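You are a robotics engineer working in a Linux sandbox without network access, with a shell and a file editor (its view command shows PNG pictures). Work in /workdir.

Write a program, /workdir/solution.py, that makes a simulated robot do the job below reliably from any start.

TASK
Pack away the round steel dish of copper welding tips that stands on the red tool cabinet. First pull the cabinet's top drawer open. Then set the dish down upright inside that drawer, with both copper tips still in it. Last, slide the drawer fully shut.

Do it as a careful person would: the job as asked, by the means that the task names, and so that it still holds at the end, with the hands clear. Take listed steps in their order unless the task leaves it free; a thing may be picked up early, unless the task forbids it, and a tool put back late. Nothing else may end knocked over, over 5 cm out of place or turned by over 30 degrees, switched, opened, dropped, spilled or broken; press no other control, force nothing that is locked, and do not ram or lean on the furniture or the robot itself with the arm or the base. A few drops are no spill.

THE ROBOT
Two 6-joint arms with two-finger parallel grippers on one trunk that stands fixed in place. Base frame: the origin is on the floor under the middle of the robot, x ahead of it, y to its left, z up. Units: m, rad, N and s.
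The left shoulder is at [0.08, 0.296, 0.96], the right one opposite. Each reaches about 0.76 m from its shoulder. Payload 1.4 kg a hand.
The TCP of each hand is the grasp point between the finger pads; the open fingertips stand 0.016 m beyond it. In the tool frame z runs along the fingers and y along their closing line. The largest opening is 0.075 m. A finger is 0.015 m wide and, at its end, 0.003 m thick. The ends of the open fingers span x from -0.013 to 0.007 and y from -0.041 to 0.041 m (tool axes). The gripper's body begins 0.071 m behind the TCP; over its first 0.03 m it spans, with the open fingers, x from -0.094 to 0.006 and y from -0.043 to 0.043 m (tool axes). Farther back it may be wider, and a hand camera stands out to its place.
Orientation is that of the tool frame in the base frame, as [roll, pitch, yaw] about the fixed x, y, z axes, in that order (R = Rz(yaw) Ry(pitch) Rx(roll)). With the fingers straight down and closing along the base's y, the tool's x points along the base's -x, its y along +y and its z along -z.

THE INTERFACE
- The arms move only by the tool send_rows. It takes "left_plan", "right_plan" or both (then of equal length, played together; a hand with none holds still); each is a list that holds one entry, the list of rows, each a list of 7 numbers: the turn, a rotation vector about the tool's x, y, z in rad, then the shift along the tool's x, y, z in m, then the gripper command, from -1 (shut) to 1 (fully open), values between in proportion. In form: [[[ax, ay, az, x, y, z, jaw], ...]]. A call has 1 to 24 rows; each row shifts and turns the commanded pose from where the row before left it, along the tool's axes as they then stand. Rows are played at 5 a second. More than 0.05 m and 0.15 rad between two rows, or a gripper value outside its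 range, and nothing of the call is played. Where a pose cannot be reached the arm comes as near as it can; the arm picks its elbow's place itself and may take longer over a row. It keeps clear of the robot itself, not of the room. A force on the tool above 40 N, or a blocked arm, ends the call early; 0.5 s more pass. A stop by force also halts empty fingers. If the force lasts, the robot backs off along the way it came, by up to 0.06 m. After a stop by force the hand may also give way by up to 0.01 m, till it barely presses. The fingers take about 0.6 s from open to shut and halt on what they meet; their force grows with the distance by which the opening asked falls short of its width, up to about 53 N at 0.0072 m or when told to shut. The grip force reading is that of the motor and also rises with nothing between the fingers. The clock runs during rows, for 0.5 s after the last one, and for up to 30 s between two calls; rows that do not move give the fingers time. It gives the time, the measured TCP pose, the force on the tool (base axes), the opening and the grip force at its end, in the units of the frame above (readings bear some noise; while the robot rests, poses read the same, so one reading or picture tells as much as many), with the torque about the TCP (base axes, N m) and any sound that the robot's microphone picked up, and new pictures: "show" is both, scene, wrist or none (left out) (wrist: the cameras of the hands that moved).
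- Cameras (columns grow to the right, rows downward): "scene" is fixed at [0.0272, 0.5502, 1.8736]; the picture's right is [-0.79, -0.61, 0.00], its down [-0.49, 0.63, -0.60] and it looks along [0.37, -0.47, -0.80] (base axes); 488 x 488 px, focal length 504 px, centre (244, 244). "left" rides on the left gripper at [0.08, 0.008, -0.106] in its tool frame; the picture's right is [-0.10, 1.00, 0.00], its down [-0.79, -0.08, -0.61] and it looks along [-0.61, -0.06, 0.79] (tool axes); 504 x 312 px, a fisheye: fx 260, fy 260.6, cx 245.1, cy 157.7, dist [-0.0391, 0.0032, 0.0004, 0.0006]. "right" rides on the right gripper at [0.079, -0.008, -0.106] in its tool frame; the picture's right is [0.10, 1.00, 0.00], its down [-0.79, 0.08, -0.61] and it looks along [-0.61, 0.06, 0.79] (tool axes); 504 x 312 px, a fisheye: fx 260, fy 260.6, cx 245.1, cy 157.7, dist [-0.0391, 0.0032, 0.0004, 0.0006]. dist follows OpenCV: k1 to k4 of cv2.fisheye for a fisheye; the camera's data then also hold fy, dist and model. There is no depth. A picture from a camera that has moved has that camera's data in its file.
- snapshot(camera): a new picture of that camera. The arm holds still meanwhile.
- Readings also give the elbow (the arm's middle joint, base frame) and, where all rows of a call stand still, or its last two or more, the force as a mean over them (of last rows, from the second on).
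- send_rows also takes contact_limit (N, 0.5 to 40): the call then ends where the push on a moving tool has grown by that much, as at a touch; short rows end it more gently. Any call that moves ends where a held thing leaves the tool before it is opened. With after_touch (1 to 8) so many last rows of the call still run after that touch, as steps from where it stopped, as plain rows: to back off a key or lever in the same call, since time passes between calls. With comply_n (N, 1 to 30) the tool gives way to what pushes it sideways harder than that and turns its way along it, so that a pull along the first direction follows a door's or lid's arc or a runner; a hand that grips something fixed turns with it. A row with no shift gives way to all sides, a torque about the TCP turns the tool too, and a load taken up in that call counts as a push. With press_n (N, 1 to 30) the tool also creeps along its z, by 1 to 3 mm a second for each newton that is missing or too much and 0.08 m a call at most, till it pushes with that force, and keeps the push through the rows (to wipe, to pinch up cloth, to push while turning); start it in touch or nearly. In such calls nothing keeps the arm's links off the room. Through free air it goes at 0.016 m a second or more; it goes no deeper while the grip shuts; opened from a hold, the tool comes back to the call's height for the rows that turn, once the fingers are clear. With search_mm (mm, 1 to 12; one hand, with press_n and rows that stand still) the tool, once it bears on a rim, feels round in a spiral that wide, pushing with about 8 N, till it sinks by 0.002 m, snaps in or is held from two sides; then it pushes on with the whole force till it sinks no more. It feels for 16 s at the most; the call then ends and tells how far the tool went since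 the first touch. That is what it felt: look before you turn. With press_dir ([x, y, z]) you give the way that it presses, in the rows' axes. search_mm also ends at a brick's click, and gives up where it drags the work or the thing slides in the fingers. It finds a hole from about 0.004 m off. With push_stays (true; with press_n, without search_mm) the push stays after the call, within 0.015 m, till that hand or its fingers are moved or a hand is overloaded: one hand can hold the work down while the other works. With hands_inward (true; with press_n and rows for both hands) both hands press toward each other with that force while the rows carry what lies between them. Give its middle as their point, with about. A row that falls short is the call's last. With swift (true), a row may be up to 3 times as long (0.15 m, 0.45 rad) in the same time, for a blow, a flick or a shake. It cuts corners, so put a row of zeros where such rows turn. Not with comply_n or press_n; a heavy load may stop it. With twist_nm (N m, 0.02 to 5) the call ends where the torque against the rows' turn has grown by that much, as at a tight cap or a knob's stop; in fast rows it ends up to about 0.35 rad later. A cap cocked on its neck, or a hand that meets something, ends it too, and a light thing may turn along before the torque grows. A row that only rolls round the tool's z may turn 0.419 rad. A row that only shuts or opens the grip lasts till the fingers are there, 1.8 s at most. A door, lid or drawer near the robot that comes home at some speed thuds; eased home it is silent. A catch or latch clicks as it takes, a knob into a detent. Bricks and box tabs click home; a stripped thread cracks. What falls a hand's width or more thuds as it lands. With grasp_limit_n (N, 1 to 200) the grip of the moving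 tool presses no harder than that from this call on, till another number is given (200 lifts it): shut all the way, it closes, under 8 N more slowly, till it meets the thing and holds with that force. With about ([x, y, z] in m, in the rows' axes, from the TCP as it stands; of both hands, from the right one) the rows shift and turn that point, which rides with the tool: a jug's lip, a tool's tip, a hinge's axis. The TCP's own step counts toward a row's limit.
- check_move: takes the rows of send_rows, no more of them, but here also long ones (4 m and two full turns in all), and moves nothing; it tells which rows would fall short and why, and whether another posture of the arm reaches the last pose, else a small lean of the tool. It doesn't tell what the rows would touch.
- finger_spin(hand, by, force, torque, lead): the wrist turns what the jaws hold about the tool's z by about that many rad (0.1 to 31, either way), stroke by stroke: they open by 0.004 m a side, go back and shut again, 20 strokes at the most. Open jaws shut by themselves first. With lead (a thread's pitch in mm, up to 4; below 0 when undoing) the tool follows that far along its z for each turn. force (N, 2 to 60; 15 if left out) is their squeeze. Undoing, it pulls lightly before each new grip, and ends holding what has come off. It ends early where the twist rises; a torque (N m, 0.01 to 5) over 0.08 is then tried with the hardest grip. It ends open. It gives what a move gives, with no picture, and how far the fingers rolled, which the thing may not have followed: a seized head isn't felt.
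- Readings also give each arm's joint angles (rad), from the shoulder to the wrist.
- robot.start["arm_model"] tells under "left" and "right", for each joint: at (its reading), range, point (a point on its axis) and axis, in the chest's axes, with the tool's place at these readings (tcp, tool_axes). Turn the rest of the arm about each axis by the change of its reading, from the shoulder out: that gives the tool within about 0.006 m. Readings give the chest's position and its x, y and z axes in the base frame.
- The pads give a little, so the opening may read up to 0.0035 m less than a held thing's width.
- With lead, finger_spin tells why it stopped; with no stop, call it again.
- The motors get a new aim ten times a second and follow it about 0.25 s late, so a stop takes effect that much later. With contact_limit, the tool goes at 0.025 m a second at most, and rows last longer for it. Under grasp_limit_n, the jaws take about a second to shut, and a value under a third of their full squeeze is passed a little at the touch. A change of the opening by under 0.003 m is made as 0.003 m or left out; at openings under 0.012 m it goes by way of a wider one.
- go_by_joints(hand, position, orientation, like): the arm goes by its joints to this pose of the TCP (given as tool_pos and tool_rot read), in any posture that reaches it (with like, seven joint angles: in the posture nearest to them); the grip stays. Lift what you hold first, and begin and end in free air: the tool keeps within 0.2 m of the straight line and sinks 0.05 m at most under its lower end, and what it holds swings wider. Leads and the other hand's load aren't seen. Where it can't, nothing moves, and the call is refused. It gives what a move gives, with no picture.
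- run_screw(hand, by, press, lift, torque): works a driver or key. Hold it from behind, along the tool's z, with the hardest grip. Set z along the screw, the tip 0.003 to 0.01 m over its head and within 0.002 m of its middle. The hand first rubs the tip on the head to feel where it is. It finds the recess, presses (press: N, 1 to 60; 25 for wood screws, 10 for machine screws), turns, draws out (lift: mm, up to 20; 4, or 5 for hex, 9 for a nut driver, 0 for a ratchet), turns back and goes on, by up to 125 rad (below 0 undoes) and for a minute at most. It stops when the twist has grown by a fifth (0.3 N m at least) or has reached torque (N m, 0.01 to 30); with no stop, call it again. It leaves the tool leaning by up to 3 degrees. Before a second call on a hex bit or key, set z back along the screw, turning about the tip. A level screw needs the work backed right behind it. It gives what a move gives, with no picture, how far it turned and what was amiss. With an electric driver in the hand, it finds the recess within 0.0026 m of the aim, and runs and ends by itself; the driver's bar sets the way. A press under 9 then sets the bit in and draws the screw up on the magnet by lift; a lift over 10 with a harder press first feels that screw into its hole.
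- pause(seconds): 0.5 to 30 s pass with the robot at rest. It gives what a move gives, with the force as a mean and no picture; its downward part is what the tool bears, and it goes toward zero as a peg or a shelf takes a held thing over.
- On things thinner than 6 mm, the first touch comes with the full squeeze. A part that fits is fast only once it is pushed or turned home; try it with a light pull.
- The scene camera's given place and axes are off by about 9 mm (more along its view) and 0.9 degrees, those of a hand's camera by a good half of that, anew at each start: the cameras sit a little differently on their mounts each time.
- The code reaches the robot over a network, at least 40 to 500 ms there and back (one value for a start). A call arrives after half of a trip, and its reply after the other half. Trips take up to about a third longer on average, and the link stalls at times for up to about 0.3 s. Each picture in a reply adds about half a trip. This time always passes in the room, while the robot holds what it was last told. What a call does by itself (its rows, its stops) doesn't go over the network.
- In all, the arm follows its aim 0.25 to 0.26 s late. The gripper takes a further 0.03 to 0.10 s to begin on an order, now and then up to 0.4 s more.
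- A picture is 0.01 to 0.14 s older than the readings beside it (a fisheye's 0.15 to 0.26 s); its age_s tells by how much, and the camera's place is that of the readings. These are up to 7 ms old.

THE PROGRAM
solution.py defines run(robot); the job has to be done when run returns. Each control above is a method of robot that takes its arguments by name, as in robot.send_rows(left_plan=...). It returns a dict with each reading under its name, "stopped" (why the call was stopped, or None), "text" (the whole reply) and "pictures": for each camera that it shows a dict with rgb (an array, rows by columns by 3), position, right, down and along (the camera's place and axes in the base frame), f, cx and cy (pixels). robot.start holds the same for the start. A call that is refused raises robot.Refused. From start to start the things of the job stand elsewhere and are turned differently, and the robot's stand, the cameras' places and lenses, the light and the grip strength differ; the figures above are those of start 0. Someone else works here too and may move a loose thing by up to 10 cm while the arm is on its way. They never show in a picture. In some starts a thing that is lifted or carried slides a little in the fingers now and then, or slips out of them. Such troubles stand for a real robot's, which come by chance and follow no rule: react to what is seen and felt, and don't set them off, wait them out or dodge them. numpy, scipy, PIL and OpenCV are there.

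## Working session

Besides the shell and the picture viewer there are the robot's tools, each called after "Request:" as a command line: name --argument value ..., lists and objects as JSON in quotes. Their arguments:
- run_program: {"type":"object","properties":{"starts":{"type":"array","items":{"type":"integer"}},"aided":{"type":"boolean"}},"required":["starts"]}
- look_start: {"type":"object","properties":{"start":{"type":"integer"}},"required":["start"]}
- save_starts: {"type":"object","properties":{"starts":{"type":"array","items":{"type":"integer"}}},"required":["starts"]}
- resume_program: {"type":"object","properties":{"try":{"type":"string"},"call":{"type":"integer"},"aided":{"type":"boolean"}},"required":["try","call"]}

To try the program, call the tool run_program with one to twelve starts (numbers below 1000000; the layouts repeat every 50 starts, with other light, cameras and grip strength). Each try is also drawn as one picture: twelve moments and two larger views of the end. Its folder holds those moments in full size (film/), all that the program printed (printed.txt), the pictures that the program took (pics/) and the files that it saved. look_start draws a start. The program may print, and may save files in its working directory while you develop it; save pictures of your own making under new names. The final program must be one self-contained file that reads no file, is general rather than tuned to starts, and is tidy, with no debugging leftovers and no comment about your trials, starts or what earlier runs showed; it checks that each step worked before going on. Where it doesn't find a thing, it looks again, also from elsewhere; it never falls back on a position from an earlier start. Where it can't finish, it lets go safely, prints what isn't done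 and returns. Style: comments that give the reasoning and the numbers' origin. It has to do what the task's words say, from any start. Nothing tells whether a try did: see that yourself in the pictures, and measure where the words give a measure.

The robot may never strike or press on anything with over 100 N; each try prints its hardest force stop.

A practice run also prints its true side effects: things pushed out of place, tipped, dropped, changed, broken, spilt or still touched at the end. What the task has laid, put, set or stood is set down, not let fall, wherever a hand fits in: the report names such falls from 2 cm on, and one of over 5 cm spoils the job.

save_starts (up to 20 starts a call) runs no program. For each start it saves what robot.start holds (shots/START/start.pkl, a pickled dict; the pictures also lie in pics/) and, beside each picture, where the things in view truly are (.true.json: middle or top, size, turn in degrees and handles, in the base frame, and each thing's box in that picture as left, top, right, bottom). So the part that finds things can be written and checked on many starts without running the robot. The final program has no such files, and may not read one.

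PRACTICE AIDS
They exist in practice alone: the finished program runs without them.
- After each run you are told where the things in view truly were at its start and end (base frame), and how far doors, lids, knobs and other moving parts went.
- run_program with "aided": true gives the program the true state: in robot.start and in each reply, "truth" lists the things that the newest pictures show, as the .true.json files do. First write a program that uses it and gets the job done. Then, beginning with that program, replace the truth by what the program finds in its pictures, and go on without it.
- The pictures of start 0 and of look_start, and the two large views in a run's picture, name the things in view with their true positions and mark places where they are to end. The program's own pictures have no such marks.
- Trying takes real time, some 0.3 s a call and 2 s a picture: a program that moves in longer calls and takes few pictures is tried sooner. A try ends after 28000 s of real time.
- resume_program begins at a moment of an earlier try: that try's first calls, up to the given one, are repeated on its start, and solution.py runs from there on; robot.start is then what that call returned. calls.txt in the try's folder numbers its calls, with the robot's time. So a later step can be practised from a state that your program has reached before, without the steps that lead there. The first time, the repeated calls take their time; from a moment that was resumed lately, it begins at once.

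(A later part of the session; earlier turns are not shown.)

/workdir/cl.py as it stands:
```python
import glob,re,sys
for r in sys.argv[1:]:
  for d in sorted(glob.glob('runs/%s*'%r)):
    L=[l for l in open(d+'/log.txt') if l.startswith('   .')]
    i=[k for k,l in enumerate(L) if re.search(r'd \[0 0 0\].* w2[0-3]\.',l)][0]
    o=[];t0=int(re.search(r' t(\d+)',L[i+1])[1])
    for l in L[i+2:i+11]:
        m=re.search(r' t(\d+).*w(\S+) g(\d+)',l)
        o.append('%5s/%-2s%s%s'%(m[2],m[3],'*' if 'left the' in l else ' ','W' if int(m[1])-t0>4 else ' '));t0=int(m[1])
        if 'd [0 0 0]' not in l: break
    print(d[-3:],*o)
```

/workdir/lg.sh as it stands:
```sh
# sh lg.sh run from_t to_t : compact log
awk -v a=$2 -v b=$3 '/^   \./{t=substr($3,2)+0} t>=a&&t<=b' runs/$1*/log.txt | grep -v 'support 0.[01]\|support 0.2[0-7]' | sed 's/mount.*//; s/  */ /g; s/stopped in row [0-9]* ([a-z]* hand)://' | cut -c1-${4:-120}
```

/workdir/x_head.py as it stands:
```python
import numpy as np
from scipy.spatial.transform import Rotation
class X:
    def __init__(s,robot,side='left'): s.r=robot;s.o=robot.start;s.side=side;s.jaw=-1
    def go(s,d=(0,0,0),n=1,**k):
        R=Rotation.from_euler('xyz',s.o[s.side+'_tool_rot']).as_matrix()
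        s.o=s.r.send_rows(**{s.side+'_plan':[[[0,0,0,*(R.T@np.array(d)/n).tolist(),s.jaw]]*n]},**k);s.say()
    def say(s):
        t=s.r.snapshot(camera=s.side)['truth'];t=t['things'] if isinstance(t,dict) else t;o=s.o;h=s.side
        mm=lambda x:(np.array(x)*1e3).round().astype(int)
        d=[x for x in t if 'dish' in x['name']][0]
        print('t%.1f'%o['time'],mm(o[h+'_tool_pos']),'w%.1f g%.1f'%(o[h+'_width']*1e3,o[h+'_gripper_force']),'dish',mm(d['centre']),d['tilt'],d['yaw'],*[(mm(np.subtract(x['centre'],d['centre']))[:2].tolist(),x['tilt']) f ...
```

Request:
run_program --starts '[121,122,123,124,125,126,127,128,129,130,131,133]'

```text
start 121: the program ran to its end; ended at 109 s after 71 calls; force stops 0; side effects: none; picture: runs/031_start121/film.png
truly, at the start (base frame, m): top tool cabinet drawer middle [0.673, 0.277, 0.872], slid to 0.0 (shut 0.0, open 0.375); steel parts dish middle [0.634, 0.243, 0.981], turned -45.0 degrees; sanding block middle [0.516, 0.403, 0.975], turned 45.0 degrees; new contact tip middle [0.62, 0.257, 0.977], turned -45.0 degrees; new contact tip middle [0.648, 0.228, 0.977], turned -45.0 degrees; vice handle middle [0.698, -0.532, 0.928], turned to 0.0 degrees (shut 0.0, open 8640.0); second tool cabinet drawer middle [0.673, 0.277, 0.779], slid to 0.0 (shut 0.0, open 0.375); third tool cabinet drawer middle [0.673, 0.277, 0.685], slid to 0.0 (shut 0.0, open 0.375); vice jaw middle [0.821, -0.409, 0.912], slid to 0.0 (shut 0.0, open 0.096)
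truly, at the end (base frame, m): top tool cabinet drawer middle [0.673, 0.277, 0.872], slid to 0.0 (shut 0.0, open 0.375); steel parts dish middle [0.699, 0.259, 0.873], turned -61.0 degrees; sanding block middle [0.516, 0.403, 0.975], turned 45.0 degrees; new contact tip middle [0.689, 0.275, 0.87], turned -63.0 degrees; new contact tip middle [0.706, 0.242, 0.87], turned -61.0 degrees
truly, parts that move: top tool cabinet drawer slides from 0 (shut) to 375 (open) mm: 0 at the start, 0 to 271.2 on the way, 0 at the end; vice handle turns from 0 (shut) to 8640 (open) degrees: 0 at the start, 0 to 0 on the way, 0 at the end; second tool cabinet drawer slides from 0 (shut) to 375 (open) mm: 0 at the start, 0 to 0 on the way, 0 at the end; third tool cabinet drawer slides from 0 (shut) to 375 (open) mm: 0 at the start, 0 to 0 on the way, 0 at the end; vice jaw slides from 0 (shut) to 96 (open) mm: 0 at the start, 0 to 0 on the way, 0 at the end; fourth tool cabinet drawer slides from 0 (shut) to 375 (open) mm: 0 at the start, 0 to 0 on the way, 0 at the end
Done: the dish stands in the shut top drawer with both tips in it.

start 122: the program ran to its end; ended at 134 s after 72 calls; force stops 0; side effects: none; picture: runs/031_start122/film.png
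truly, at the start (base frame, m): top tool cabinet drawer middle [0.673, 0.277, 0.872], slid to 0.0 (shut 0.0, open 0.375); steel parts dish middle [0.602, 0.275, 0.981], turned -45.0 degrees; sanding block middle [0.516, 0.403, 0.975], turned 45.0 degrees; new contact tip middle [0.588, 0.289, 0.977], turned -45.0 degrees; new contact tip middle [0.616, 0.261, 0.977], turned -45.0 degrees; vice handle middle [0.698, -0.532, 0.928], turned to 0.0 degrees (shut 0.0, open 8640.0); second tool cabinet drawer middle [0.673, 0.277, 0.779], slid to 0.0 (shut 0.0, open 0.375); third tool cabinet drawer middle [0.673, 0.277, 0.685], slid to 0.0 (shut 0.0, open 0.375); vice jaw middle [0.821, -0.409, 0.912], slid to 0.0 (shut 0.0, open 0.096)
truly, at the end (base frame, m): top tool cabinet drawer middle [0.673, 0.277, 0.872], slid to 0.0 (shut 0.0, open 0.375); steel parts dish middle [0.682, 0.287, 0.873], turned -63.0 degrees; sanding block middle [0.516, 0.403, 0.975], turned 45.0 degrees; new contact tip middle [0.692, 0.27, 0.87], turned -63.0 degrees; new contact tip middle [0.674, 0.305, 0.87], turned -63.0 degrees
truly, parts that move: top tool cabinet drawer slides from 0 (shut) to 375 (open) mm: 0 at the start, 0 to 271.5 on the way, 0 at the end; vice handle turns from 0 (shut) to 8640 (open) degrees: 0 at the start, 0 to 0 on the way, 0 at the end; second tool cabinet drawer slides from 0 (shut) to 375 (open) mm: 0 at the start, 0 to 0 on the way, 0 at the end; third tool cabinet drawer slides from 0 (shut) to 375 (open) mm: 0 at the start, 0 to 0 on the way, 0 at the end; vice jaw slides from 0 (shut) to 96 (open) mm: 0 at the start, 0 to 0 on the way, 0 at the end; fourth tool cabinet drawer slides from 0 (shut) to 375 (open) mm: 0 at the start, 0 to 0 on the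 way, 0 at the end
Done: the dish stands in the shut top drawer with both tips in it.

start 123: the program ran to its end; ended at 128 s after 72 calls; force stops 0; side effects: none; picture: runs/031_start123/film.png
truly, at the start (base frame, m): top tool cabinet drawer middle [0.673, 0.206, 0.872], slid to 0.0 (shut 0.0, open 0.375); steel parts dish middle [0.703, 0.103, 0.981], turned -45.0 degrees; sanding block middle [0.516, 0.332, 0.975], turned 45.0 degrees; new contact tip middle [0.689, 0.117, 0.977], turned -45.0 degrees; new contact tip middle [0.717, 0.089, 0.977], turned -45.0 degrees; second tool cabinet drawer middle [0.673, 0.206, 0.779], slid to 0.0 (shut 0.0, open 0.375); third tool cabinet drawer middle [0.673, 0.206, 0.685], slid to 0.0 (shut 0.0, open 0.375); vice handle middle [0.698, -0.603, 0.928], turned to 0.0 degrees (shut 0.0, open 8640.0)
truly, at the end (base frame, m): top tool cabinet drawer middle [0.673, 0.206, 0.872], slid to 0.0 (shut 0.0, open 0.375); steel parts dish middle [0.714, 0.185, 0.873], turned -66.0 degrees; sanding block middle [0.516, 0.332, 0.975], turned 45.0 degrees; new contact tip middle [0.706, 0.204, 0.87], turned -66.0 degrees; new contact tip middle [0.724, 0.169, 0.87], turned -62.0 degrees; second tool cabinet drawer middle [0.673, 0.206, 0.779], slid to 0.0 (shut 0.0, open 0.375)
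truly, parts that move: top tool cabinet drawer slides from 0 (shut) to 375 (open) mm: 0 at the start, 0 to 270.5 on the way, 0 at the end; second tool cabinet drawer slides from 0 (shut) to 375 (open) mm: 0 at the start, 0 to 0 on the way, 0 at the end; third tool cabinet drawer slides from 0 (shut) to 375 (open) mm: 0 at the start, 0 to 0 on the way, 0 at the end; vice handle turns from 0 (shut) to 8640 (open) degrees: 0 at the start, 0 to 0 on the way, 0 at the end; fourth tool cabinet drawer slides from 0 (shut) to 375 (open) mm: 0 at the start, 0 to 0 on the way, 0 at the end
Done: the dish stands in the shut top drawer with both tips in it.

start 124: the program ran to its end; ended at 104 s after 74 calls; force stops 0; side effects: none; picture: runs/031_start124/film.png
truly, at the start (base frame, m): top tool cabinet drawer middle [0.637, 0.241, 0.872], slid to 0.0 (shut 0.0, open 0.375); steel parts dish middle [0.665, 0.141, 0.981], turned -45.0 degrees; sanding block middle [0.481, 0.368, 0.975], turned 45.0 degrees; new contact tip middle [0.651, 0.156, 0.977], turned -45.0 degrees; new contact tip middle [0.679, 0.127, 0.977], turned -45.0 degrees; second tool cabinet drawer middle [0.637, 0.241, 0.779], slid to 0.0 (shut 0.0, open 0.375); vice handle middle [0.663, -0.568, 0.928], turned to 0.0 degrees (shut 0.0, open 8640.0); third tool cabinet drawer middle [0.637, 0.241, 0.685], slid to 0.0 (shut 0.0, open 0.375); ink pad middle [0.898, 0.276, 0.966], turned -45.0 degrees; vice jaw middle [0.786, -0.444, 0.912], slid to 0.0 (shut 0.0, open 0.096)
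truly, at the end (base frame, m): top tool cabinet drawer middle [0.637, 0.241, 0.872], slid to 0.0 (shut 0.0, open 0.375); steel parts dish middle [0.668, 0.203, 0.873], turned -65.0 degrees; sanding block middle [0.481, 0.368, 0.975], turned 45.0 degrees; vice handle middle [0.663, -0.568, 0.928], turned to 0.0 degrees (shut 0.0, open 8640.0); new contact tip middle [0.659, 0.221, 0.87], turned -66.0 degrees; new contact tip middle [0.676, 0.185, 0.87], turned -65.0 degrees; second tool cabinet drawer middle [0.637, 0.241, 0.779], slid to 0.0 (shut 0.0, open 0.375); vice jaw middle [0.786, -0.444, 0.912], slid to 0.0 (shut 0.0, open 0.096)
truly, parts that move: top tool cabinet drawer slides from 0 (shut) to 375 (open) mm: 0 at the start, 0 to 227.7 on the way, 0 at the end; second tool cabinet drawer slides from 0 (shut) to 375 (open) mm: 0 at the start, 0 to 0 on the way, 0 at the end; vice handle turns from 0 (shut) to 8640 (open) degrees: 0 at the start, 0 to 0 on the way, 0 at the end; third tool cabinet drawer slides from 0 (shut) to 375 (open) mm: 0 at the start, 0 to 0 on the way, 0 at the end; vice jaw slides from 0 (shut) to 96 (open) mm: 0 at the start, 0 to 0 on the way, 0 at the end; fourth tool cabinet drawer slides from 0 (shut) to 375 (open) mm: 0 at the start, 0 to 0 on the way, 0 at the end
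Done: the dish stands in the shut top drawer with both tips in it.

start 125: the program ran to its end; ended at 130 s after 70 calls; force stops 0; side effects: none; picture: runs/031_start125/film.png
truly, at the start (base frame, m): top tool cabinet drawer middle [0.673, 0.206, 0.872], slid to 0.0 (shut 0.0, open 0.375); steel parts dish middle [0.643, 0.163, 0.981], turned -45.0 degrees; sanding block middle [0.516, 0.332, 0.975], turned 45.0 degrees; new contact tip middle [0.629, 0.177, 0.977], turned -45.0 degrees; new contact tip middle [0.657, 0.149, 0.977], turned -45.0 degrees; second tool cabinet drawer middle [0.673, 0.206, 0.779], slid to 0.0 (shut 0.0, open 0.375); ink pad middle [0.876, 0.298, 0.966], turned -45.0 degrees; third tool cabinet drawer middle [0.673, 0.206, 0.685], slid to 0.0 (shut 0.0, open 0.375); vice handle middle [0.698, -0.603, 0.928], turned to 0.0 degrees (shut 0.0, open 8640.0)
truly, at the end (base frame, m): top tool cabinet drawer middle [0.673, 0.206, 0.872], slid to 0.0 (shut 0.0, open 0.375); steel parts dish middle [0.673, 0.226, 0.873], turned -69.0 degrees; sanding block middle [0.516, 0.332, 0.975], turned 45.0 degrees; new contact tip middle [0.666, 0.245, 0.87], turned -70.0 degrees; new contact tip middle [0.679, 0.208, 0.87], turned -70.0 degrees; second tool cabinet drawer middle [0.673, 0.206, 0.779], slid to 0.0 (shut 0.0, open 0.375)
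truly, parts that move: top tool cabinet drawer slides from 0 (shut) to 375 (open) mm: 0 at the start, 0 to 268.5 on the way, 0 at the end; second tool cabinet drawer slides from 0 (shut) to 375 (open) mm: 0 at the start, 0 to 0 on the way, 0 at the end; third tool cabinet drawer slides from 0 (shut) to 375 (open) mm: 0 at the start, 0 to 0 on the way, 0 at the end; vice handle turns from 0 (shut) to 8640 (open) degrees: 0 at the start, 0 to 0 on the way, 0 at the end; fourth tool cabinet drawer slides from 0 (shut) to 375 (open) mm: 0 at the start, 0 to 0 on the way, 0 at the end
Done: the dish stands in the shut top drawer with both tips in it.

start 126: the program ran to its end; ended at 114 s after 70 calls; force stops 0; side effects: none; picture: runs/031_start126/film.png
truly, at the start (base frame, m): top tool cabinet drawer middle [0.673, 0.277, 0.872], slid to 0.0 (shut 0.0, open 0.375); steel parts dish middle [0.615, 0.262, 0.981], turned -45.0 degrees; sanding block middle [0.516, 0.403, 0.975], turned 45.0 degrees; new contact tip middle [0.601, 0.276, 0.977], turned -45.0 degrees; new contact tip middle [0.629, 0.247, 0.977], turned -45.0 degrees; vice handle middle [0.698, -0.532, 0.928], turned to 0.0 degrees (shut 0.0, open 8640.0); second tool cabinet drawer middle [0.673, 0.277, 0.779], slid to 0.0 (shut 0.0, open 0.375); third tool cabinet drawer middle [0.673, 0.277, 0.685], slid to 0.0 (shut 0.0, open 0.375); vice jaw middle [0.821, -0.409, 0.912], slid to 0.0 (shut 0.0, open 0.096)
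truly, at the end (base frame, m): top tool cabinet drawer middle [0.673, 0.277, 0.872], slid to 0.0 (shut 0.0, open 0.375); steel parts dish middle [0.683, 0.274, 0.873], turned -77.0 degrees; sanding block middle [0.516, 0.403, 0.975], turned 45.0 degrees; new contact tip middle [0.688, 0.254, 0.87], turned -77.0 degrees; new contact tip middle [0.679, 0.293, 0.87], turned -77.0 degrees; second tool cabinet drawer middle [0.673, 0.277, 0.779], slid to 0.0 (shut 0.0, open 0.375)
truly, parts that move: top tool cabinet drawer slides from 0 (shut) to 375 (open) mm: 0 at the start, 0 to 257.4 on the way, 0 at the end; vice handle turns from 0 (shut) to 8640 (open) degrees: 0 at the start, 0 to 0 on the way, 0 at the end; second tool cabinet drawer slides from 0 (shut) to 375 (open) mm: 0 at the start, 0 to 0 on the way, 0 at the end; third tool cabinet drawer slides from 0 (shut) to 375 (open) mm: 0 at the start, 0 to 0 on the way, 0 at the end; vice jaw slides from 0 (shut) to 96 (open) mm: 0 at the start, 0 to 0 on the way, 0 at the end; fourth tool cabinet drawer slides from 0 (shut) to 375 (open) mm: 0 at the start, 0 to 0 on the way, 0 at the end
Done: the dish stands in the shut top drawer with both tips in it.

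start 127: the program ran to its end; ended at 149 s after 104 calls; force stops 0; side effects: none; picture: runs/031_start127/film.png
truly, at the start (base frame, m): top tool cabinet drawer middle [0.673, 0.206, 0.872], slid to 0.0 (shut 0.0, open 0.375); steel parts dish middle [0.694, 0.112, 0.981], turned -45.0 degrees; sanding block middle [0.516, 0.332, 0.975], turned 45.0 degrees; new contact tip middle [0.68, 0.127, 0.977], turned -45.0 degrees; new contact tip middle [0.708, 0.098, 0.977], turned -45.0 degrees; second tool cabinet drawer middle [0.673, 0.206, 0.779], slid to 0.0 (shut 0.0, open 0.375); third tool cabinet drawer middle [0.673, 0.206, 0.685], slid to 0.0 (shut 0.0, open 0.375); vice handle middle [0.698, -0.603, 0.928], turned to 0.0 degrees (shut 0.0, open 8640.0); ink pad middle [0.927, 0.247, 0.966], turned -45.0 degrees
truly, at the end (base frame, m): top tool cabinet drawer middle [0.673, 0.206, 0.872], slid to 0.0 (shut 0.0, open 0.375); steel parts dish middle [0.674, 0.224, 0.873], turned -49.0 degrees; sanding block middle [0.516, 0.332, 0.975], turned 45.0 degrees; new contact tip middle [0.667, 0.228, 0.87], turned -48.0 degrees; new contact tip middle [0.694, 0.205, 0.87], turned -43.0 degrees
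truly, parts that move: top tool cabinet drawer slides from 0 (shut) to 375 (open) mm: 0 at the start, 0 to 268.8 on the way, 0 at the end; second tool cabinet drawer slides from 0 (shut) to 375 (open) mm: 0 at the start, 0 to 0 on the way, 0 at the end; third tool cabinet drawer slides from 0 (shut) to 375 (open) mm: 0 at the start, 0 to 0 on the way, 0 at the end; vice handle turns from 0 (shut) to 8640 (open) degrees: 0 at the start, 0 to 0 on the way, 0 at the end; fourth tool cabinet drawer slides from 0 (shut) to 375 (open) mm: 0 at the start, 0 to 0 on the way, 0 at the end
Done: the dish stands in the shut top drawer with both tips in it.

start 128: the program ran to its end; ended at 119 s after 68 calls; force stops 0; side effects: none; picture: runs/031_start128/film.png
truly, at the start (base frame, m): top tool cabinet drawer middle [0.637, 0.241, 0.872], slid to 0.0 (shut 0.0, open 0.375); steel parts dish middle [0.577, 0.229, 0.981], turned -45.0 degrees; sanding block middle [0.481, 0.368, 0.975], turned 45.0 degrees; new contact tip middle [0.563, 0.243, 0.977], turned -45.0 degrees; new contact tip middle [0.591, 0.215, 0.977], turned -45.0 degrees; second tool cabinet drawer middle [0.637, 0.241, 0.779], slid to 0.0 (shut 0.0, open 0.375); ink pad middle [0.81, 0.363, 0.966], turned -45.0 degrees; vice handle middle [0.663, -0.568, 0.928], turned to 0.0 degrees (shut 0.0, open 8640.0); third tool cabinet drawer middle [0.637, 0.241, 0.685], slid to 0.0 (shut 0.0, open 0.375); vice jaw middle [0.786, -0.444, 0.912], slid to 0.0 (shut 0.0, open 0.096); rubber stamp middle [0.916, 0.286, 0.999], turned -45.0 degrees
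truly, at the end (base frame, m): top tool cabinet drawer middle [0.637, 0.241, 0.872], slid to 0.0 (shut 0.0, open 0.375); steel parts dish middle [0.628, 0.233, 0.873], turned -61.0 degrees; sanding block middle [0.481, 0.368, 0.975], turned 45.0 degrees; new contact tip middle [0.619, 0.25, 0.87], turned -61.0 degrees; new contact tip middle [0.638, 0.216, 0.87], turned -61.0 degrees; second tool cabinet drawer middle [0.637, 0.241, 0.779], slid to 0.0 (shut 0.0, open 0.375)
truly, parts that move: top tool cabinet drawer slides from 0 (shut) to 375 (open) mm: 0 at the start, 0 to 218.5 on the way, 0 at the end; second tool cabinet drawer slides from 0 (shut) to 375 (open) mm: 0 at the start, 0 to 0 on the way, 0 at the end; vice handle turns from 0 (shut) to 8640 (open) degrees: 0 at the start, 0 to 0 on the way, 0 at the end; third tool cabinet drawer slides from 0 (shut) to 375 (open) mm: 0 at the start, 0 to 0 on the way, 0 at the end; vice jaw slides from 0 (shut) to 96 (open) mm: 0 at the start, 0 to 0 on the way, 0 at the end; fourth tool cabinet drawer slides from 0 (shut) to 375 (open) mm: 0 at the start, 0 to 0 on the way, 0 at the end
Done: the dish stands in the shut top drawer with both tips in it.

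start 129: the program ran to its end; ended at 106 s after 68 calls; force stops 0; side effects: none; picture: runs/031_start129/film.png
truly, at the start (base frame, m): top tool cabinet drawer middle [0.743, 0.206, 0.872], slid to 0.0 (shut 0.0, open 0.375); steel parts dish middle [0.662, 0.215, 0.981], turned -45.0 degrees; sanding block middle [0.587, 0.332, 0.975], turned 45.0 degrees; parts bin middle [0.297, 0.65, 0.86], turned -49.0 degrees; new contact tip middle [0.648, 0.229, 0.977], turned -45.0 degrees; new contact tip middle [0.676, 0.201, 0.977], turned -45.0 degrees
truly, at the end (base frame, m): top tool cabinet drawer middle [0.743, 0.206, 0.872], slid to 0.0 (shut 0.0, open 0.375); steel parts dish middle [0.727, 0.245, 0.873], turned -60.0 degrees; sanding block middle [0.587, 0.332, 0.975], turned 45.0 degrees; new contact tip middle [0.717, 0.265, 0.87], turned -56.0 degrees
truly, parts that move: top tool cabinet drawer slides from 0 (shut) to 375 (open) mm: 0 at the start, 0 to 271 on the way, 0 at the end; second tool cabinet drawer slides from 0 (shut) to 375 (open) mm: 0 at the start, 0 to 0 on the way, 0 at the end; third tool cabinet drawer slides from 0 (shut) to 375 (open) mm: 0 at the start, 0 to 0 on the way, 0 at the end; fourth tool cabinet drawer slides from 0 (shut) to 375 (open) mm: 0 at the start, 0 to 0 on the way, 0 at the end
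Done: the dish stands in the shut top drawer with both tips in it.

start 130: the program ran to its end; ended at 120 s after 72 calls; force stops 0; side effects: none; picture: runs/031_start130/film.png
truly, at the start (base frame, m): top tool cabinet drawer middle [0.708, 0.171, 0.872], slid to 0.0 (shut 0.0, open 0.375); steel parts dish middle [0.752, 0.144, 0.981], turned -45.0 degrees; sanding block middle [0.552, 0.297, 0.975], turned 45.0 degrees; new contact tip middle [0.738, 0.158, 0.977], turned -45.0 degrees; new contact tip middle [0.767, 0.13, 0.977], turned -45.0 degrees; second tool cabinet drawer middle [0.708, 0.171, 0.779], slid to 0.0 (shut 0.0, open 0.375); third tool cabinet drawer middle [0.708, 0.171, 0.685], slid to 0.0 (shut 0.0, open 0.375)
truly, at the end (base frame, m): top tool cabinet drawer middle [0.708, 0.171, 0.872], slid to 0.0 (shut 0.0, open 0.375); steel parts dish middle [0.748, 0.153, 0.873], turned -68.0 degrees; sanding block middle [0.552, 0.297, 0.975], turned 45.0 degrees
truly, parts that move: top tool cabinet drawer slides from 0 (shut) to 375 (open) mm: 0 at the start, 0 to 270.1 on the way, 0 at the end; second tool cabinet drawer slides from 0 (shut) to 375 (open) mm: 0 at the start, 0 to 0 on the way, 0 at the end; third tool cabinet drawer slides from 0 (shut) to 375 (open) mm: 0 at the start, 0 to 0 on the way, 0 at the end; fourth tool cabinet drawer slides from 0 (shut) to 375 (open) mm: 0 at the start, 0 to 0 on the way, 0 at the end
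Done: the dish stands in the shut top drawer with both tips in it.

start 131: the program ran to its end; ended at 107 s after 68 calls; force stops 0; side effects: none; picture: runs/031_start131/film.png
truly, at the start (base frame, m): top tool cabinet drawer middle [0.637, 0.241, 0.872], slid to 0.0 (shut 0.0, open 0.375); steel parts dish middle [0.659, 0.147, 0.981], turned -45.0 degrees; sanding block middle [0.481, 0.368, 0.975], turned 45.0 degrees; new contact tip middle [0.645, 0.161, 0.977], turned -45.0 degrees; new contact tip middle [0.673, 0.133, 0.977], turned -45.0 degrees; second tool cabinet drawer middle [0.637, 0.241, 0.779], slid to 0.0 (shut 0.0, open 0.375); vice handle middle [0.663, -0.568, 0.928], turned to 0.0 degrees (shut 0.0, open 8640.0); third tool cabinet drawer middle [0.637, 0.241, 0.685], slid to 0.0 (shut 0.0, open 0.375); ink pad middle [0.892, 0.281, 0.966], turned -45.0 degrees; vice jaw middle [0.786, -0.444, 0.912], slid to 0.0 (shut 0.0, open 0.096)
truly, at the end (base frame, m): top tool cabinet drawer middle [0.637, 0.241, 0.872], slid to 0.0 (shut 0.0, open 0.375); steel parts dish middle [0.654, 0.193, 0.873], turned -65.0 degrees; sanding block middle [0.481, 0.368, 0.975], turned 45.0 degrees; vice handle middle [0.663, -0.568, 0.928], turned to 0.0 degrees (shut 0.0, open 8640.0); new contact tip middle [0.646, 0.211, 0.87], turned -65.0 degrees; new contact tip middle [0.662, 0.174, 0.87], turned -66.0 degrees; second tool cabinet drawer middle [0.637, 0.241, 0.779], slid to 0.0 (shut 0.0, open 0.375); vice jaw middle [0.786, -0.444, 0.912], slid to 0.0 (shut 0.0, open 0.096)
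truly, parts that move: top tool cabinet drawer slides from 0 (shut) to 375 (open) mm: 0 at the start, 0 to 191.6 on the way, 0 at the end; second tool cabinet drawer slides from 0 (shut) to 375 (open) mm: 0 at the start, 0 to 0 on the way, 0 at the end; vice handle turns from 0 (shut) to 8640 (open) degrees: 0 at the start, 0 to 0 on the way, 0 at the end; third tool cabinet drawer slides from 0 (shut) to 375 (open) mm: 0 at the start, 0 to 0 on the way, 0 at the end; vice jaw slides from 0 (shut) to 96 (open) mm: 0 at the start, 0 to 0 on the way, 0 at the end; fourth tool cabinet drawer slides from 0 (shut) to 375 (open) mm: 0 at the start, 0 to 0 on the way, 0 at the end
Done: the dish stands in the shut top drawer with both tips in it.

start 133: the program ran to its end; ended at 154 s after 100 calls; force stops 0; side effects: none; picture: runs/031_start133/film.png
truly, at the start (base frame, m): top tool cabinet drawer middle [0.673, 0.206, 0.872], slid to 0.0 (shut 0.0, open 0.375); steel parts dish middle [0.691, 0.115, 0.981], turned -45.0 degrees; sanding block middle [0.516, 0.332, 0.975], turned 45.0 degrees; new contact tip middle [0.677, 0.129, 0.977], turned -45.0 degrees; new contact tip middle [0.705, 0.101, 0.977], turned -45.0 degrees; second tool cabinet drawer middle [0.673, 0.206, 0.779], slid to 0.0 (shut 0.0, open 0.375); third tool cabinet drawer middle [0.673, 0.206, 0.685], slid to 0.0 (shut 0.0, open 0.375); vice handle middle [0.698, -0.603, 0.928], turned to 0.0 degrees (shut 0.0, open 8640.0); ink pad middle [0.924, 0.25, 0.966], turned -45.0 degrees
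truly, at the end (base frame, m): top tool cabinet drawer middle [0.673, 0.206, 0.872], slid to 0.0 (shut 0.0, open 0.375); steel parts dish middle [0.68, 0.211, 0.873], turned -85.0 degrees; sanding block middle [0.516, 0.332, 0.975], turned 45.0 degrees; new contact tip middle [0.697, 0.184, 0.87], turned -76.0 degrees; new contact tip middle [0.694, 0.214, 0.87], turned -89.0 degrees
truly, parts that move: top tool cabinet drawer slides from 0 (shut) to 375 (open) mm: 0 at the start, 0 to 260.5 on the way, 0 at the end; second tool cabinet drawer slides from 0 (shut) to 375 (open) mm: 0 at the start, 0 to 0 on the way, 0 at the end; third tool cabinet drawer slides from 0 (shut) to 375 (open) mm: 0 at the start, 0 to 0 on the way, 0 at the end; vice handle turns from 0 (shut) to 8640 (open) degrees: 0 at the start, 0 to 0 on the way, 0 at the end; fourth tool cabinet drawer slides from 0 (shut) to 375 (open) mm: 0 at the start, 0 to 0 on the way, 0 at the end
Done: the dish stands in the shut top drawer with both tips in it.
```

```bash
cd /workdir && python3 sm.py 31 | grep -v '^ PICK.*roll-*1 $' | sed 's/LOCFAIL/LF/g; s/held(/(/g' | cut -c1-260; sh lg.sh 031_start127 50 90 130 | grep -v '^locate\|^tips\|d \[0 0 0\]'
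```

```text
== 031_start126 70 calls
 so-0.002 so0.254 
 PICK left az106 flare18 slant-8 roll-1 tips#7:1 
 PICK left az113 flare18 slant-8 roll-1 tips#8:1 tips#9:1 (z35.3 f19.2 s-7.8) (z36.3 f19.1 s-7.9) LF#12 (z37.1 f19.0 s-8.1) LF#13 (z37.6 f18.8 s-8.0) LF#14 so-0.002 Done
== 031_start121 71 calls
 so0.004 so0.268 
 PICK left az98 flare18 slant-14 roll-1 tips#7:0 
 PICK left az106 flare21 slant-8.4 roll-1 sup#8:0.39 tips#8:0 (z26.9 f18.8 s-8.9) LF#11 (z24.5 f19.3 s-8.6) LF#12 (z23.4 f19.7 s-9.6) LF#13 (z25.3 f19.4 s-9.7) LF#14 so0.004 Done
== 031_start123 72 calls
 so0.002 so0.268 
 PICK left az149 flare27 slant32.9 roll1 tips#9:1 sup#10:0.36 (z37.0 f26.0 s33.5) (z39.4 f25.4 s32.6) (z39.7 f25.1 s32.4) (z40.1 f25.1 s32.7) so0.002 Done
== 031_start125 70 calls
 so0.001 so0.268 
 PICK left az98 flare21 slant-14.3 roll-1 (z34.2 f20.7 s-15.7) (z34.8 f21.3 s-13.7) LF#12 (z37.5 f19.7 s-12.7) LF#13 (z39.6 f19.4 s-12.7) LF#14 so0.001 Done
== 031_start130 72 calls
 so0.009 so0.268 
 PICK left az157 flare33 slant33.5 roll1 tips#9:1 sup#10:0.34 (z35.6 f25.7 s32.2) (z38.0 f25.7 s31.4) (z38.8 f25.2 s31.7) (z40.3 f25.2 s32.7) so0.010 Done
== 031_start133 100 calls
 so-0.002 so0.258 
 PICK left az149 flare30 slant21.3 roll1 l t61[held thing left the tool; the commanded po () 
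 PICK left az149 flare27 slant26.9 roll1 sup#14:0.37 (z36.8 f23.5 s24.2) (z36.8 f23.5 s24.1) (z38.5 f23.1 s24.5) (z39.0 f23.1 s24.7) so-0.002 Done
== 031_start131 68 calls
 so-0.002 so0.188 
 PICK left az149 flare24 slant14.7 roll1 (z38.6 f19.4 s14.8) (z37.4 f19.8 s14.0) (z36.5 f19.9 s14.3) (z38.0 f19.6 s14.9) so-0.003 Done
== 031_start122 72 calls
 so-0.004 so0.262 
 PICK left az142 flare18 slant2.1 roll1 (z35.5 f19.0 s3.2) (z35.0 f19.0 s2.7) (z35.0 f18.8 s2.6) (z35.4 f18.8 s2.9) so-0.004 Done
== 031_start128 68 calls
 so-0.002 so0.215 
 PICK left az142 flare18 slant8 roll1 (z36.4 f19.0 s8.9) (z37.5 f18.5 s7.9) (z39.5 f17.7 s7.7) (z38.3 f18.1 s8.0) so-0.002 Done
== 031_start127 104 calls
 so0.007 so0.268 
 PICK left az83 flare27 slant-26.9 roll-1 tips#7:0 
 PICK left az83 flare27 slant-26.9 roll-1 tips#8:0 tips#9:0 (z42.8 f31.3 s-30.6) l t67[held thing left the tool; the commanded po () tips#11:0 
 PICK left az83 flare21 slant-26.2 roll-1 tips#12:0 
 PICK left az83 flare21 slant-20.3 roll-1 tips#13:0 (z35.7 f22.3 s-22.9) (z36.7 f21.9 s-21.9) LF#17 (z38.9 f21.2 s-22.7) LF#18 (z40.2 f21.1 s-23.8) LF#19 so0.007 Done
== 031_start124 74 calls
 so-0.003 r t25[F changed by as much as was asked; the com so0.227 
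 PICK left az149 flare24 slant14.7 roll1 (z36.6 f19.6 s14.8) (z36.5 f19.7 s14.7) (z36.9 f19.5 s14.8) (z37.1 f19.8 s15.1) so-0.004 Done
== 031_start129 68 calls
 so-0.002 so0.267 
 PICK left az157 flare21 slant20.3 roll1 (z37.3 f20.0 s17.8) (z39.5 f19.8 s18.3) (z40.8 f19.6 s18.7) (z42.3 f19.3 s18.9) so-0.002 Done
 . l t60 d [-2 5 52] at [ 116 0 1019] F [ 1 -4 0] w5.0 g42 sl 14 
 . l t61 d [0 1 8] at [ 115 3 1017] F [ 1 -3 -2] w4.8 g53 sl 14 
 . l t62 d [ 0 1 10] at [ 113 5 1019] F [ 4 -13 0] w4.8 g53 sl 14 
 . l t63 d [0 1 8] at [ 112 7 1026] F [ 6 -13 1] w4.8 g53 sl 14 
fit_dish #10 [ 108 -64 1002] tilt [-2.9 7.8] support 0.28
fit_dish #10 [100 -60 980] tilt [ 3.6 -4. ] support 0.57
held r70.9 z42.8 az82 flare31.3 twist4.0 slant-30.6 roll-1
 . l t67 d [-183 63 11] at [ 63 15 1057] F [0 1 0] w0.0 g41 sl 15 [' the held thing left the tool; the commanded pose is now the m
held NOTHING
 . l t70 d [-25 32 75] at [ 38 46 1123] F [ 0 5 -6] w28.0 g0 sl 17 
fit_dish #11 [ 86 -52 965] tilt [-0.4 0.1] support 0.91
plan_pick ('left', 'r68.5 z34.7 az83 flare21.0 twist6.3 slant-26.2 roll-1')
 . l t76 d [ 31 -9 -53] at [ 65 38 1084] F [-3 11 -7] w75.0 g0 sl 19 
fit_dish #12 [ 87 -53 963] tilt [ 0.1 -0.2] support 0.76
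plan_pick ('left', 'r68.5 z34.7 az83 flare21.0 twist6.3 slant-20.3 roll-1')
 . l t79 d [ 11 0 -14] at [ 79 35 1071] F [-4 8 -5] w75.0 g0 sl 11 
fit_dish #13 [ 87 -56 963] tilt [ 0.2 -1. ] support 0.77
 . l t84 d [ 5 -8 -42] at [ 84 22 1022] F [ 2 -9 3] w27.8 g0 sl 15 
 . l t85 d [0 2 7] at [ 84 23 1025] F [ 3 -8 4] w27.8 g0 sl 14 
fit_dish #14 [ 86 -61 960] tilt [ 0.5 -0.1] support 0.73
fit_dish #14 [ 9 -192 854] tilt [0.5 0.6] support 0.28
 . l t90 d [ 11 -13 -30] at [ 94 10 1009] F [-3 5 0] w27.8 g0 sl 14 
```

```bash
cd /workdir && sh lg.sh 031_start133 44 68 110 | grep -v '^tips'; grep -n ' 6[3-8]\.' runs/031_start127/calls.txt | tr '\n' ' '; grep -n ' 5[7-9]\.\| 6[0-2]\.' runs/031_start133/calls.txt | tr '\n' ' '; python3 cl.py 031; cp solution.py sol_keep.py; cat x_head.py > solution.py; cat >> solution.py <<'E'
def run(robot):
    x=X(robot)
    for i in range(6): x.go(n=5)
    x.go((-.03,0,0),3);x.go((.03,0,0),3)
E
```

```text
 . l t45 d [0 0 0] at [ 45 -22 1025] F [ 3 -4 2] w27.6 g0 sl 20 
 . l t46 d [ 6 -19 -28] at [ 50 -38 1002] F [-7 13 -4] w27.6 g0 sl 20 
 . l t47 d [ 1 -3 -5] at [ 52 -41 999] F [-4 8 -2] w27.6 g0 sl 20 
 . l t48 d [0 0 0] at [ 52 -43 996] F [-2 4 -1] w22.6 g0 sl 19 
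 . l t50 d [0 0 0] at [ 53 -43 997] F [1 0 1] w19.6 g0 sl 20 
 . l t51 d [0 0 0] at [ 52 -43 996] F [-2 4 -1] w16.6 g0 sl 20 
 . l t52 d [0 0 0] at [ 52 -43 996] F [ 1 -1 0] w13.6 g0 sl 20 
 . l t53 d [0 0 0] at [ 50 -43 994] F [ 1 -2 1] w8.2 g10 sl 19 
 . l t54 d [0 0 0] at [ 53 -44 993] F [0 1 0] w7.9 g7 sl 19 
 . l t55 d [0 0 0] at [ 52 -42 992] F [-2 3 1] w7.0 g40 sl 19 
 . l t56 d [0 0 0] at [ 52 -42 992] F [-2 4 0] w7.0 g39 sl 19 
 . l t57 d [0 0 0] at [ 52 -42 992] F [ 0 0 -1] w6.8 g50 sl 19 
 . l t59 d [-2 4 54] at [ 44 -30 1003] F [-2 4 -7] w6.8 g49 sl 19 
 . l t61 d [-1 2 24] at [ 45 -33 1058] F [0 0 1] w0.0 g42 sl 19 [' the held thing left the tool; the commanded
held NOTHING
 . l t62 d [0 0 0] at [ 45 -33 1060] F [-2 4 -3] w28.0 g0 sl 19 
 . l t64 d [-14 36 74] at [ 32 -1 1128] F [ 4 -5 4] w28.0 g0 sl 8 
 . l t65 d [0 0 0] at [ 31 0 1127] F [ 0 0 -2] w74.6 g0 sl 8 
 . l t66 d [0 0 0] at [ 31 0 1127] F [ 0 2 -1] w74.6 g0 sl 8 
locate #10 left True 147 rot [-1.7 -1.6 1.2] pos [-15 -9 8] 
fit_dish #10 [110 -60 962] tilt [-1.9 0.3] support 0.68
plan_pick ('left', 'r68.5 z34.2 az149 flare27.0 twist-6.0 slant20.9 roll1')
41:41 63.5 s send_rows 42:42 63.6 s snapshot 43:43 66.7 s send_rows 44:44 67.7 s send_rows 36:36 57.0 s send_rows 37:37 58.9 s send_rows 38:38 61.1 s send_rows 39:39 62.2 s send_rows 121  16.5/0     13.9/2     10.6/2      6.9/3      5.9/46     5.9/46     5.9/46  
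122  16.4/0     13.3/0     10.1/0      6.6/0      4.9/11     4.9/11 W   4.2/56     3.8/56  
123  15.8/0     13.2/1     10.2/5      9.2/18     8.6/35     8.6/35     8.6/35     7.9/33  
124  16.2/0     13.2/0     10.3/0      7.6/6      6.5/37     6.5/37     6.5/37     6.5/37  
125  16.2/0     13.2/0     10.1/0      6.2/0      5.3/10     5.3/9  W   4.5/57     4.5/57  
126  16.0/0     13.1/0     10.1/0      7.7/0      5.8/12     5.8/12 W   5.2/54     5.0/53  
127  16.7/0     13.7/0      9.8/3      7.9/22     7.7/31     7.2/53     5.0/42  
128  16.6/0     13.7/0     10.7/0      7.4/0      5.2/8      4.4/58     4.4/58  
129  16.1/0     13.1/0      9.9/0      7.4/5      5.7/12     5.3/55     5.3/55  
130  16.3/0     13.4/0     10.2/7      9.4/29     9.2/38     8.7/58     8.3/58  
131  16.2/0     13.3/0     10.1/0      7.2/5      6.5/46     6.5/46     6.5/46  
133  16.6/0     13.6/0      8.2/10     7.9/7      7.0/40     7.0/39     6.8/50     6.8/49  
```

Request:
resume_program --try "031_start127" --call 42 --aided true

```text
start 127: the program ran to its end; ended at 78 s after 16 calls; force stops 0; side effects: cabinet drawer6 is still touched; picture: runs/032_start127/film.png
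truly, at the start (base frame, m): top tool cabinet drawer middle [0.673, 0.206, 0.872], slid to 0.0 (shut 0.0, open 0.375); steel parts dish middle [0.694, 0.112, 0.981], turned -45.0 degrees; sanding block middle [0.516, 0.332, 0.975], turned 45.0 degrees; new contact tip middle [0.68, 0.127, 0.977], turned -45.0 degrees; new contact tip middle [0.708, 0.098, 0.977], turned -45.0 degrees; second tool cabinet drawer middle [0.673, 0.206, 0.779], slid to 0.0 (shut 0.0, open 0.375); third tool cabinet drawer middle [0.673, 0.206, 0.685], slid to 0.0 (shut 0.0, open 0.375); vice handle middle [0.698, -0.603, 0.928], turned to 0.0 degrees (shut 0.0, open 8640.0); ink pad middle [0.927, 0.247, 0.966], turned -45.0 degrees
truly, at the end (base frame, m): top tool cabinet drawer middle [0.483, 0.016, 0.872], slid to 0.2688 (shut 0.0, open 0.375); steel parts dish middle [0.66, 0.124, 0.981], turned -43.0 degrees; top tool cabinet drawer inside top [0.546, 0.079, 0.852], turned -45.0 degrees; new contact tip middle [0.652, 0.131, 0.977], turned -42.0 degrees; new contact tip middle [0.682, 0.109, 0.977], turned -35.0 degrees; sanding block middle [0.516, 0.332, 0.975], turned 45.0 degrees; ink pad middle [0.927, 0.247, 0.966], turned -45.0 degrees; third tool cabinet drawer middle [0.673, 0.206, 0.685], slid to 0.0 (shut 0.0, open 0.375); rubber stamp middle [1.033, 0.169, 0.999], turned -45.0 degrees
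truly, parts that move: top tool cabinet drawer slides from 0 (shut) to 375 (open) mm: 0 at the start, 0 to 268.8 on the way, 268.8 at the end; second tool cabinet drawer slides from 0 (shut) to 375 (open) mm: 0 at the start, 0 to 0 on the way, 0 at the end; third tool cabinet drawer slides from 0 (shut) to 375 (open) mm: 0 at the start, 0 to 0 on the way, 0 at the end; vice handle turns from 0 (shut) to 8640 (open) degrees: 0 at the start, 0 to 0 on the way, 0 at the end; fourth tool cabinet drawer slides from 0 (shut) to 375 (open) mm: 0 at the start, 0 to 0 on the way, 0 at the end
t65.3 [ 632  179 1028] w4.8 g53.1 dish [679 117 994] 7 -42.0 ([-13, 11], 7) ([21, -14], 7) 
t67.2 [ 632  179 1028] w4.8 g53.2 dish [679 117 994] 7 -42.0 ([-13, 11], 7) ([21, -14], 7) 
t69.1 [ 632  179 1028] w4.8 g53.5 dish [679 117 994] 7 -42.0 ([-13, 11], 7) ([21, -14], 7) 
t70.9 [ 632  179 1029] w4.8 g53.0 dish [679 117 994] 7 -42.0 ([-13, 12], 7) ([21, -14], 7) 
t72.8 [ 632  179 1029] w4.8 g53.5 dish [679 117 994] 7 -42.0 ([-13, 12], 7) ([21, -14], 7) 
t74.6 [ 632  179 1029] w4.8 g52.7 dish [679 117 994] 7 -42.0 ([-13, 12], 7) ([20, -14], 7) 
t76.6 [ 612  178 1065] w0.0 g40.9 dish [660 124 981] 0 -43.0 ([-8, 7], 0) ([22, -15], 0) : the held thing left the tool; 
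t78.0 [ 641  178 1069] w0.0 g40.8 dish [660 124 981] 0 -43.0 ([-8, 7], 0) ([22, -15], 0)
```

```bash
cd /workdir && cat x_head.py > solution.py; cat >> solution.py <<'E'
def run(robot):
    x=X(robot);x.say()
    for i in range(9): x.go((-.003,0,.01),1)
    x.go((-.03,0,0),3);x.go((.03,0,0),3)
E
```

```text
(no output)
```

Request:
resume_program --try "031_start133" --call 36 --aided true

```text
start 133: the program ran to its end; ended at 71 s after 23 calls; force stops 0; side effects: cabinet drawer6 is still touched; picture: runs/033_start133/film.png
truly, at the start (base frame, m): top tool cabinet drawer middle [0.673, 0.206, 0.872], slid to 0.0 (shut 0.0, open 0.375); steel parts dish middle [0.691, 0.115, 0.981], turned -45.0 degrees; sanding block middle [0.516, 0.332, 0.975], turned 45.0 degrees; new contact tip middle [0.677, 0.129, 0.977], turned -45.0 degrees; new contact tip middle [0.705, 0.101, 0.977], turned -45.0 degrees; second tool cabinet drawer middle [0.673, 0.206, 0.779], slid to 0.0 (shut 0.0, open 0.375); third tool cabinet drawer middle [0.673, 0.206, 0.685], slid to 0.0 (shut 0.0, open 0.375); vice handle middle [0.698, -0.603, 0.928], turned to 0.0 degrees (shut 0.0, open 8640.0); ink pad middle [0.924, 0.25, 0.966], turned -45.0 degrees
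truly, at the end (base frame, m): top tool cabinet drawer middle [0.488, 0.022, 0.872], slid to 0.2604 (shut 0.0, open 0.375); steel parts dish middle [0.674, 0.1, 0.981], turned -60.0 degrees; top tool cabinet drawer inside top [0.552, 0.085, 0.852], turned -45.0 degrees; new contact tip middle [0.681, 0.12, 0.977], turned -74.0 degrees; new contact tip middle [0.702, 0.085, 0.977], turned -54.0 degrees; sanding block middle [0.516, 0.332, 0.975], turned 45.0 degrees; second tool cabinet drawer middle [0.673, 0.206, 0.779], slid to 0.0 (shut 0.0, open 0.375); ink pad middle [0.924, 0.25, 0.966], turned -45.0 degrees; third tool cabinet drawer middle [0.673, 0.206, 0.685], slid to 0.0 (shut 0.0, open 0.375)
truly, parts that move: top tool cabinet drawer slides from 0 (shut) to 375 (open) mm: 0 at the start, 0 to 260.4 on the way, 260.4 at the end; second tool cabinet drawer slides from 0 (shut) to 375 (open) mm: 0 at the start, 0 to 0 on the way, 0 at the end; third tool cabinet drawer slides from 0 (shut) to 375 (open) mm: 0 at the start, 0 to 0 on the way, 0 at the end; vice handle turns from 0 (shut) to 8640 (open) degrees: 0 at the start, 0 to 0 on the way, 0 at the end; fourth tool cabinet drawer slides from 0 (shut) to 375 (open) mm: 0 at the start, 0 to 0 on the way, 0 at the end
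t57.0 [627 101 983] w6.8 g49.0 dish [692 118 988] 10 -44.0 ([-14, 14], 10) ([12, -14], 10) 
t58.1 [625 101 984] w6.8 g48.8 dish [690 119 988] 9 -44.0 ([-14, 13], 9) ([12, -14], 9) 
t59.1 [618 102 985] w6.8 g49.4 dish [684 120 986] 8 -43.0 ([-15, 14], 8) ([11, -14], 8) 
t60.2 [612 103 986] w6.8 g48.9 dish [678 122 985] 6 -43.0 ([-15, 13], 6) ([11, -14], 6) 
t61.2 [605 104 988] w6.8 g49.6 dish [670 122 984] 5 -44.0 ([-15, 14], 5) ([11, -14], 5) 
t62.3 [600 104 994] w6.8 g49.2 dish [666 122 990] 4 -44.0 ([-15, 14], 4) ([11, -14], 4) 
t63.3 [ 597  104 1004] w6.8 g49.1 dish [ 663  122 1000] 4 -44.0 ([-16, 13], 4) ([10, -14], 4) 
t65.9 [ 598   99 1033] w0.0 g42.7 dish [674 100 981] 0 -60.0 ([7, 20], 0) ([28, -15], 0) : the held thing left the tool; 
t67.0 [ 596  100 1038] w0.0 g42.6 dish [674 100 981] 0 -60.0 ([7, 20], 0) ([28, -15], 0) 
t68.0 [ 593  100 1055] w0.0 g42.0 dish [674 100 981] 0 -60.0 ([7, 20], 0) ([28, -15], 0) 
t69.5 [ 562  100 1043] w0.0 g41.9 dish [674 100 981] 0 -60.0 ([7, 20], 0) ([28, -15], 0) 
t70.9 [ 591   99 1057] w0.0 g42.4 dish [674 100 981] 0 -60.0 ([7, 20], 0) ([28, -15], 0)
```

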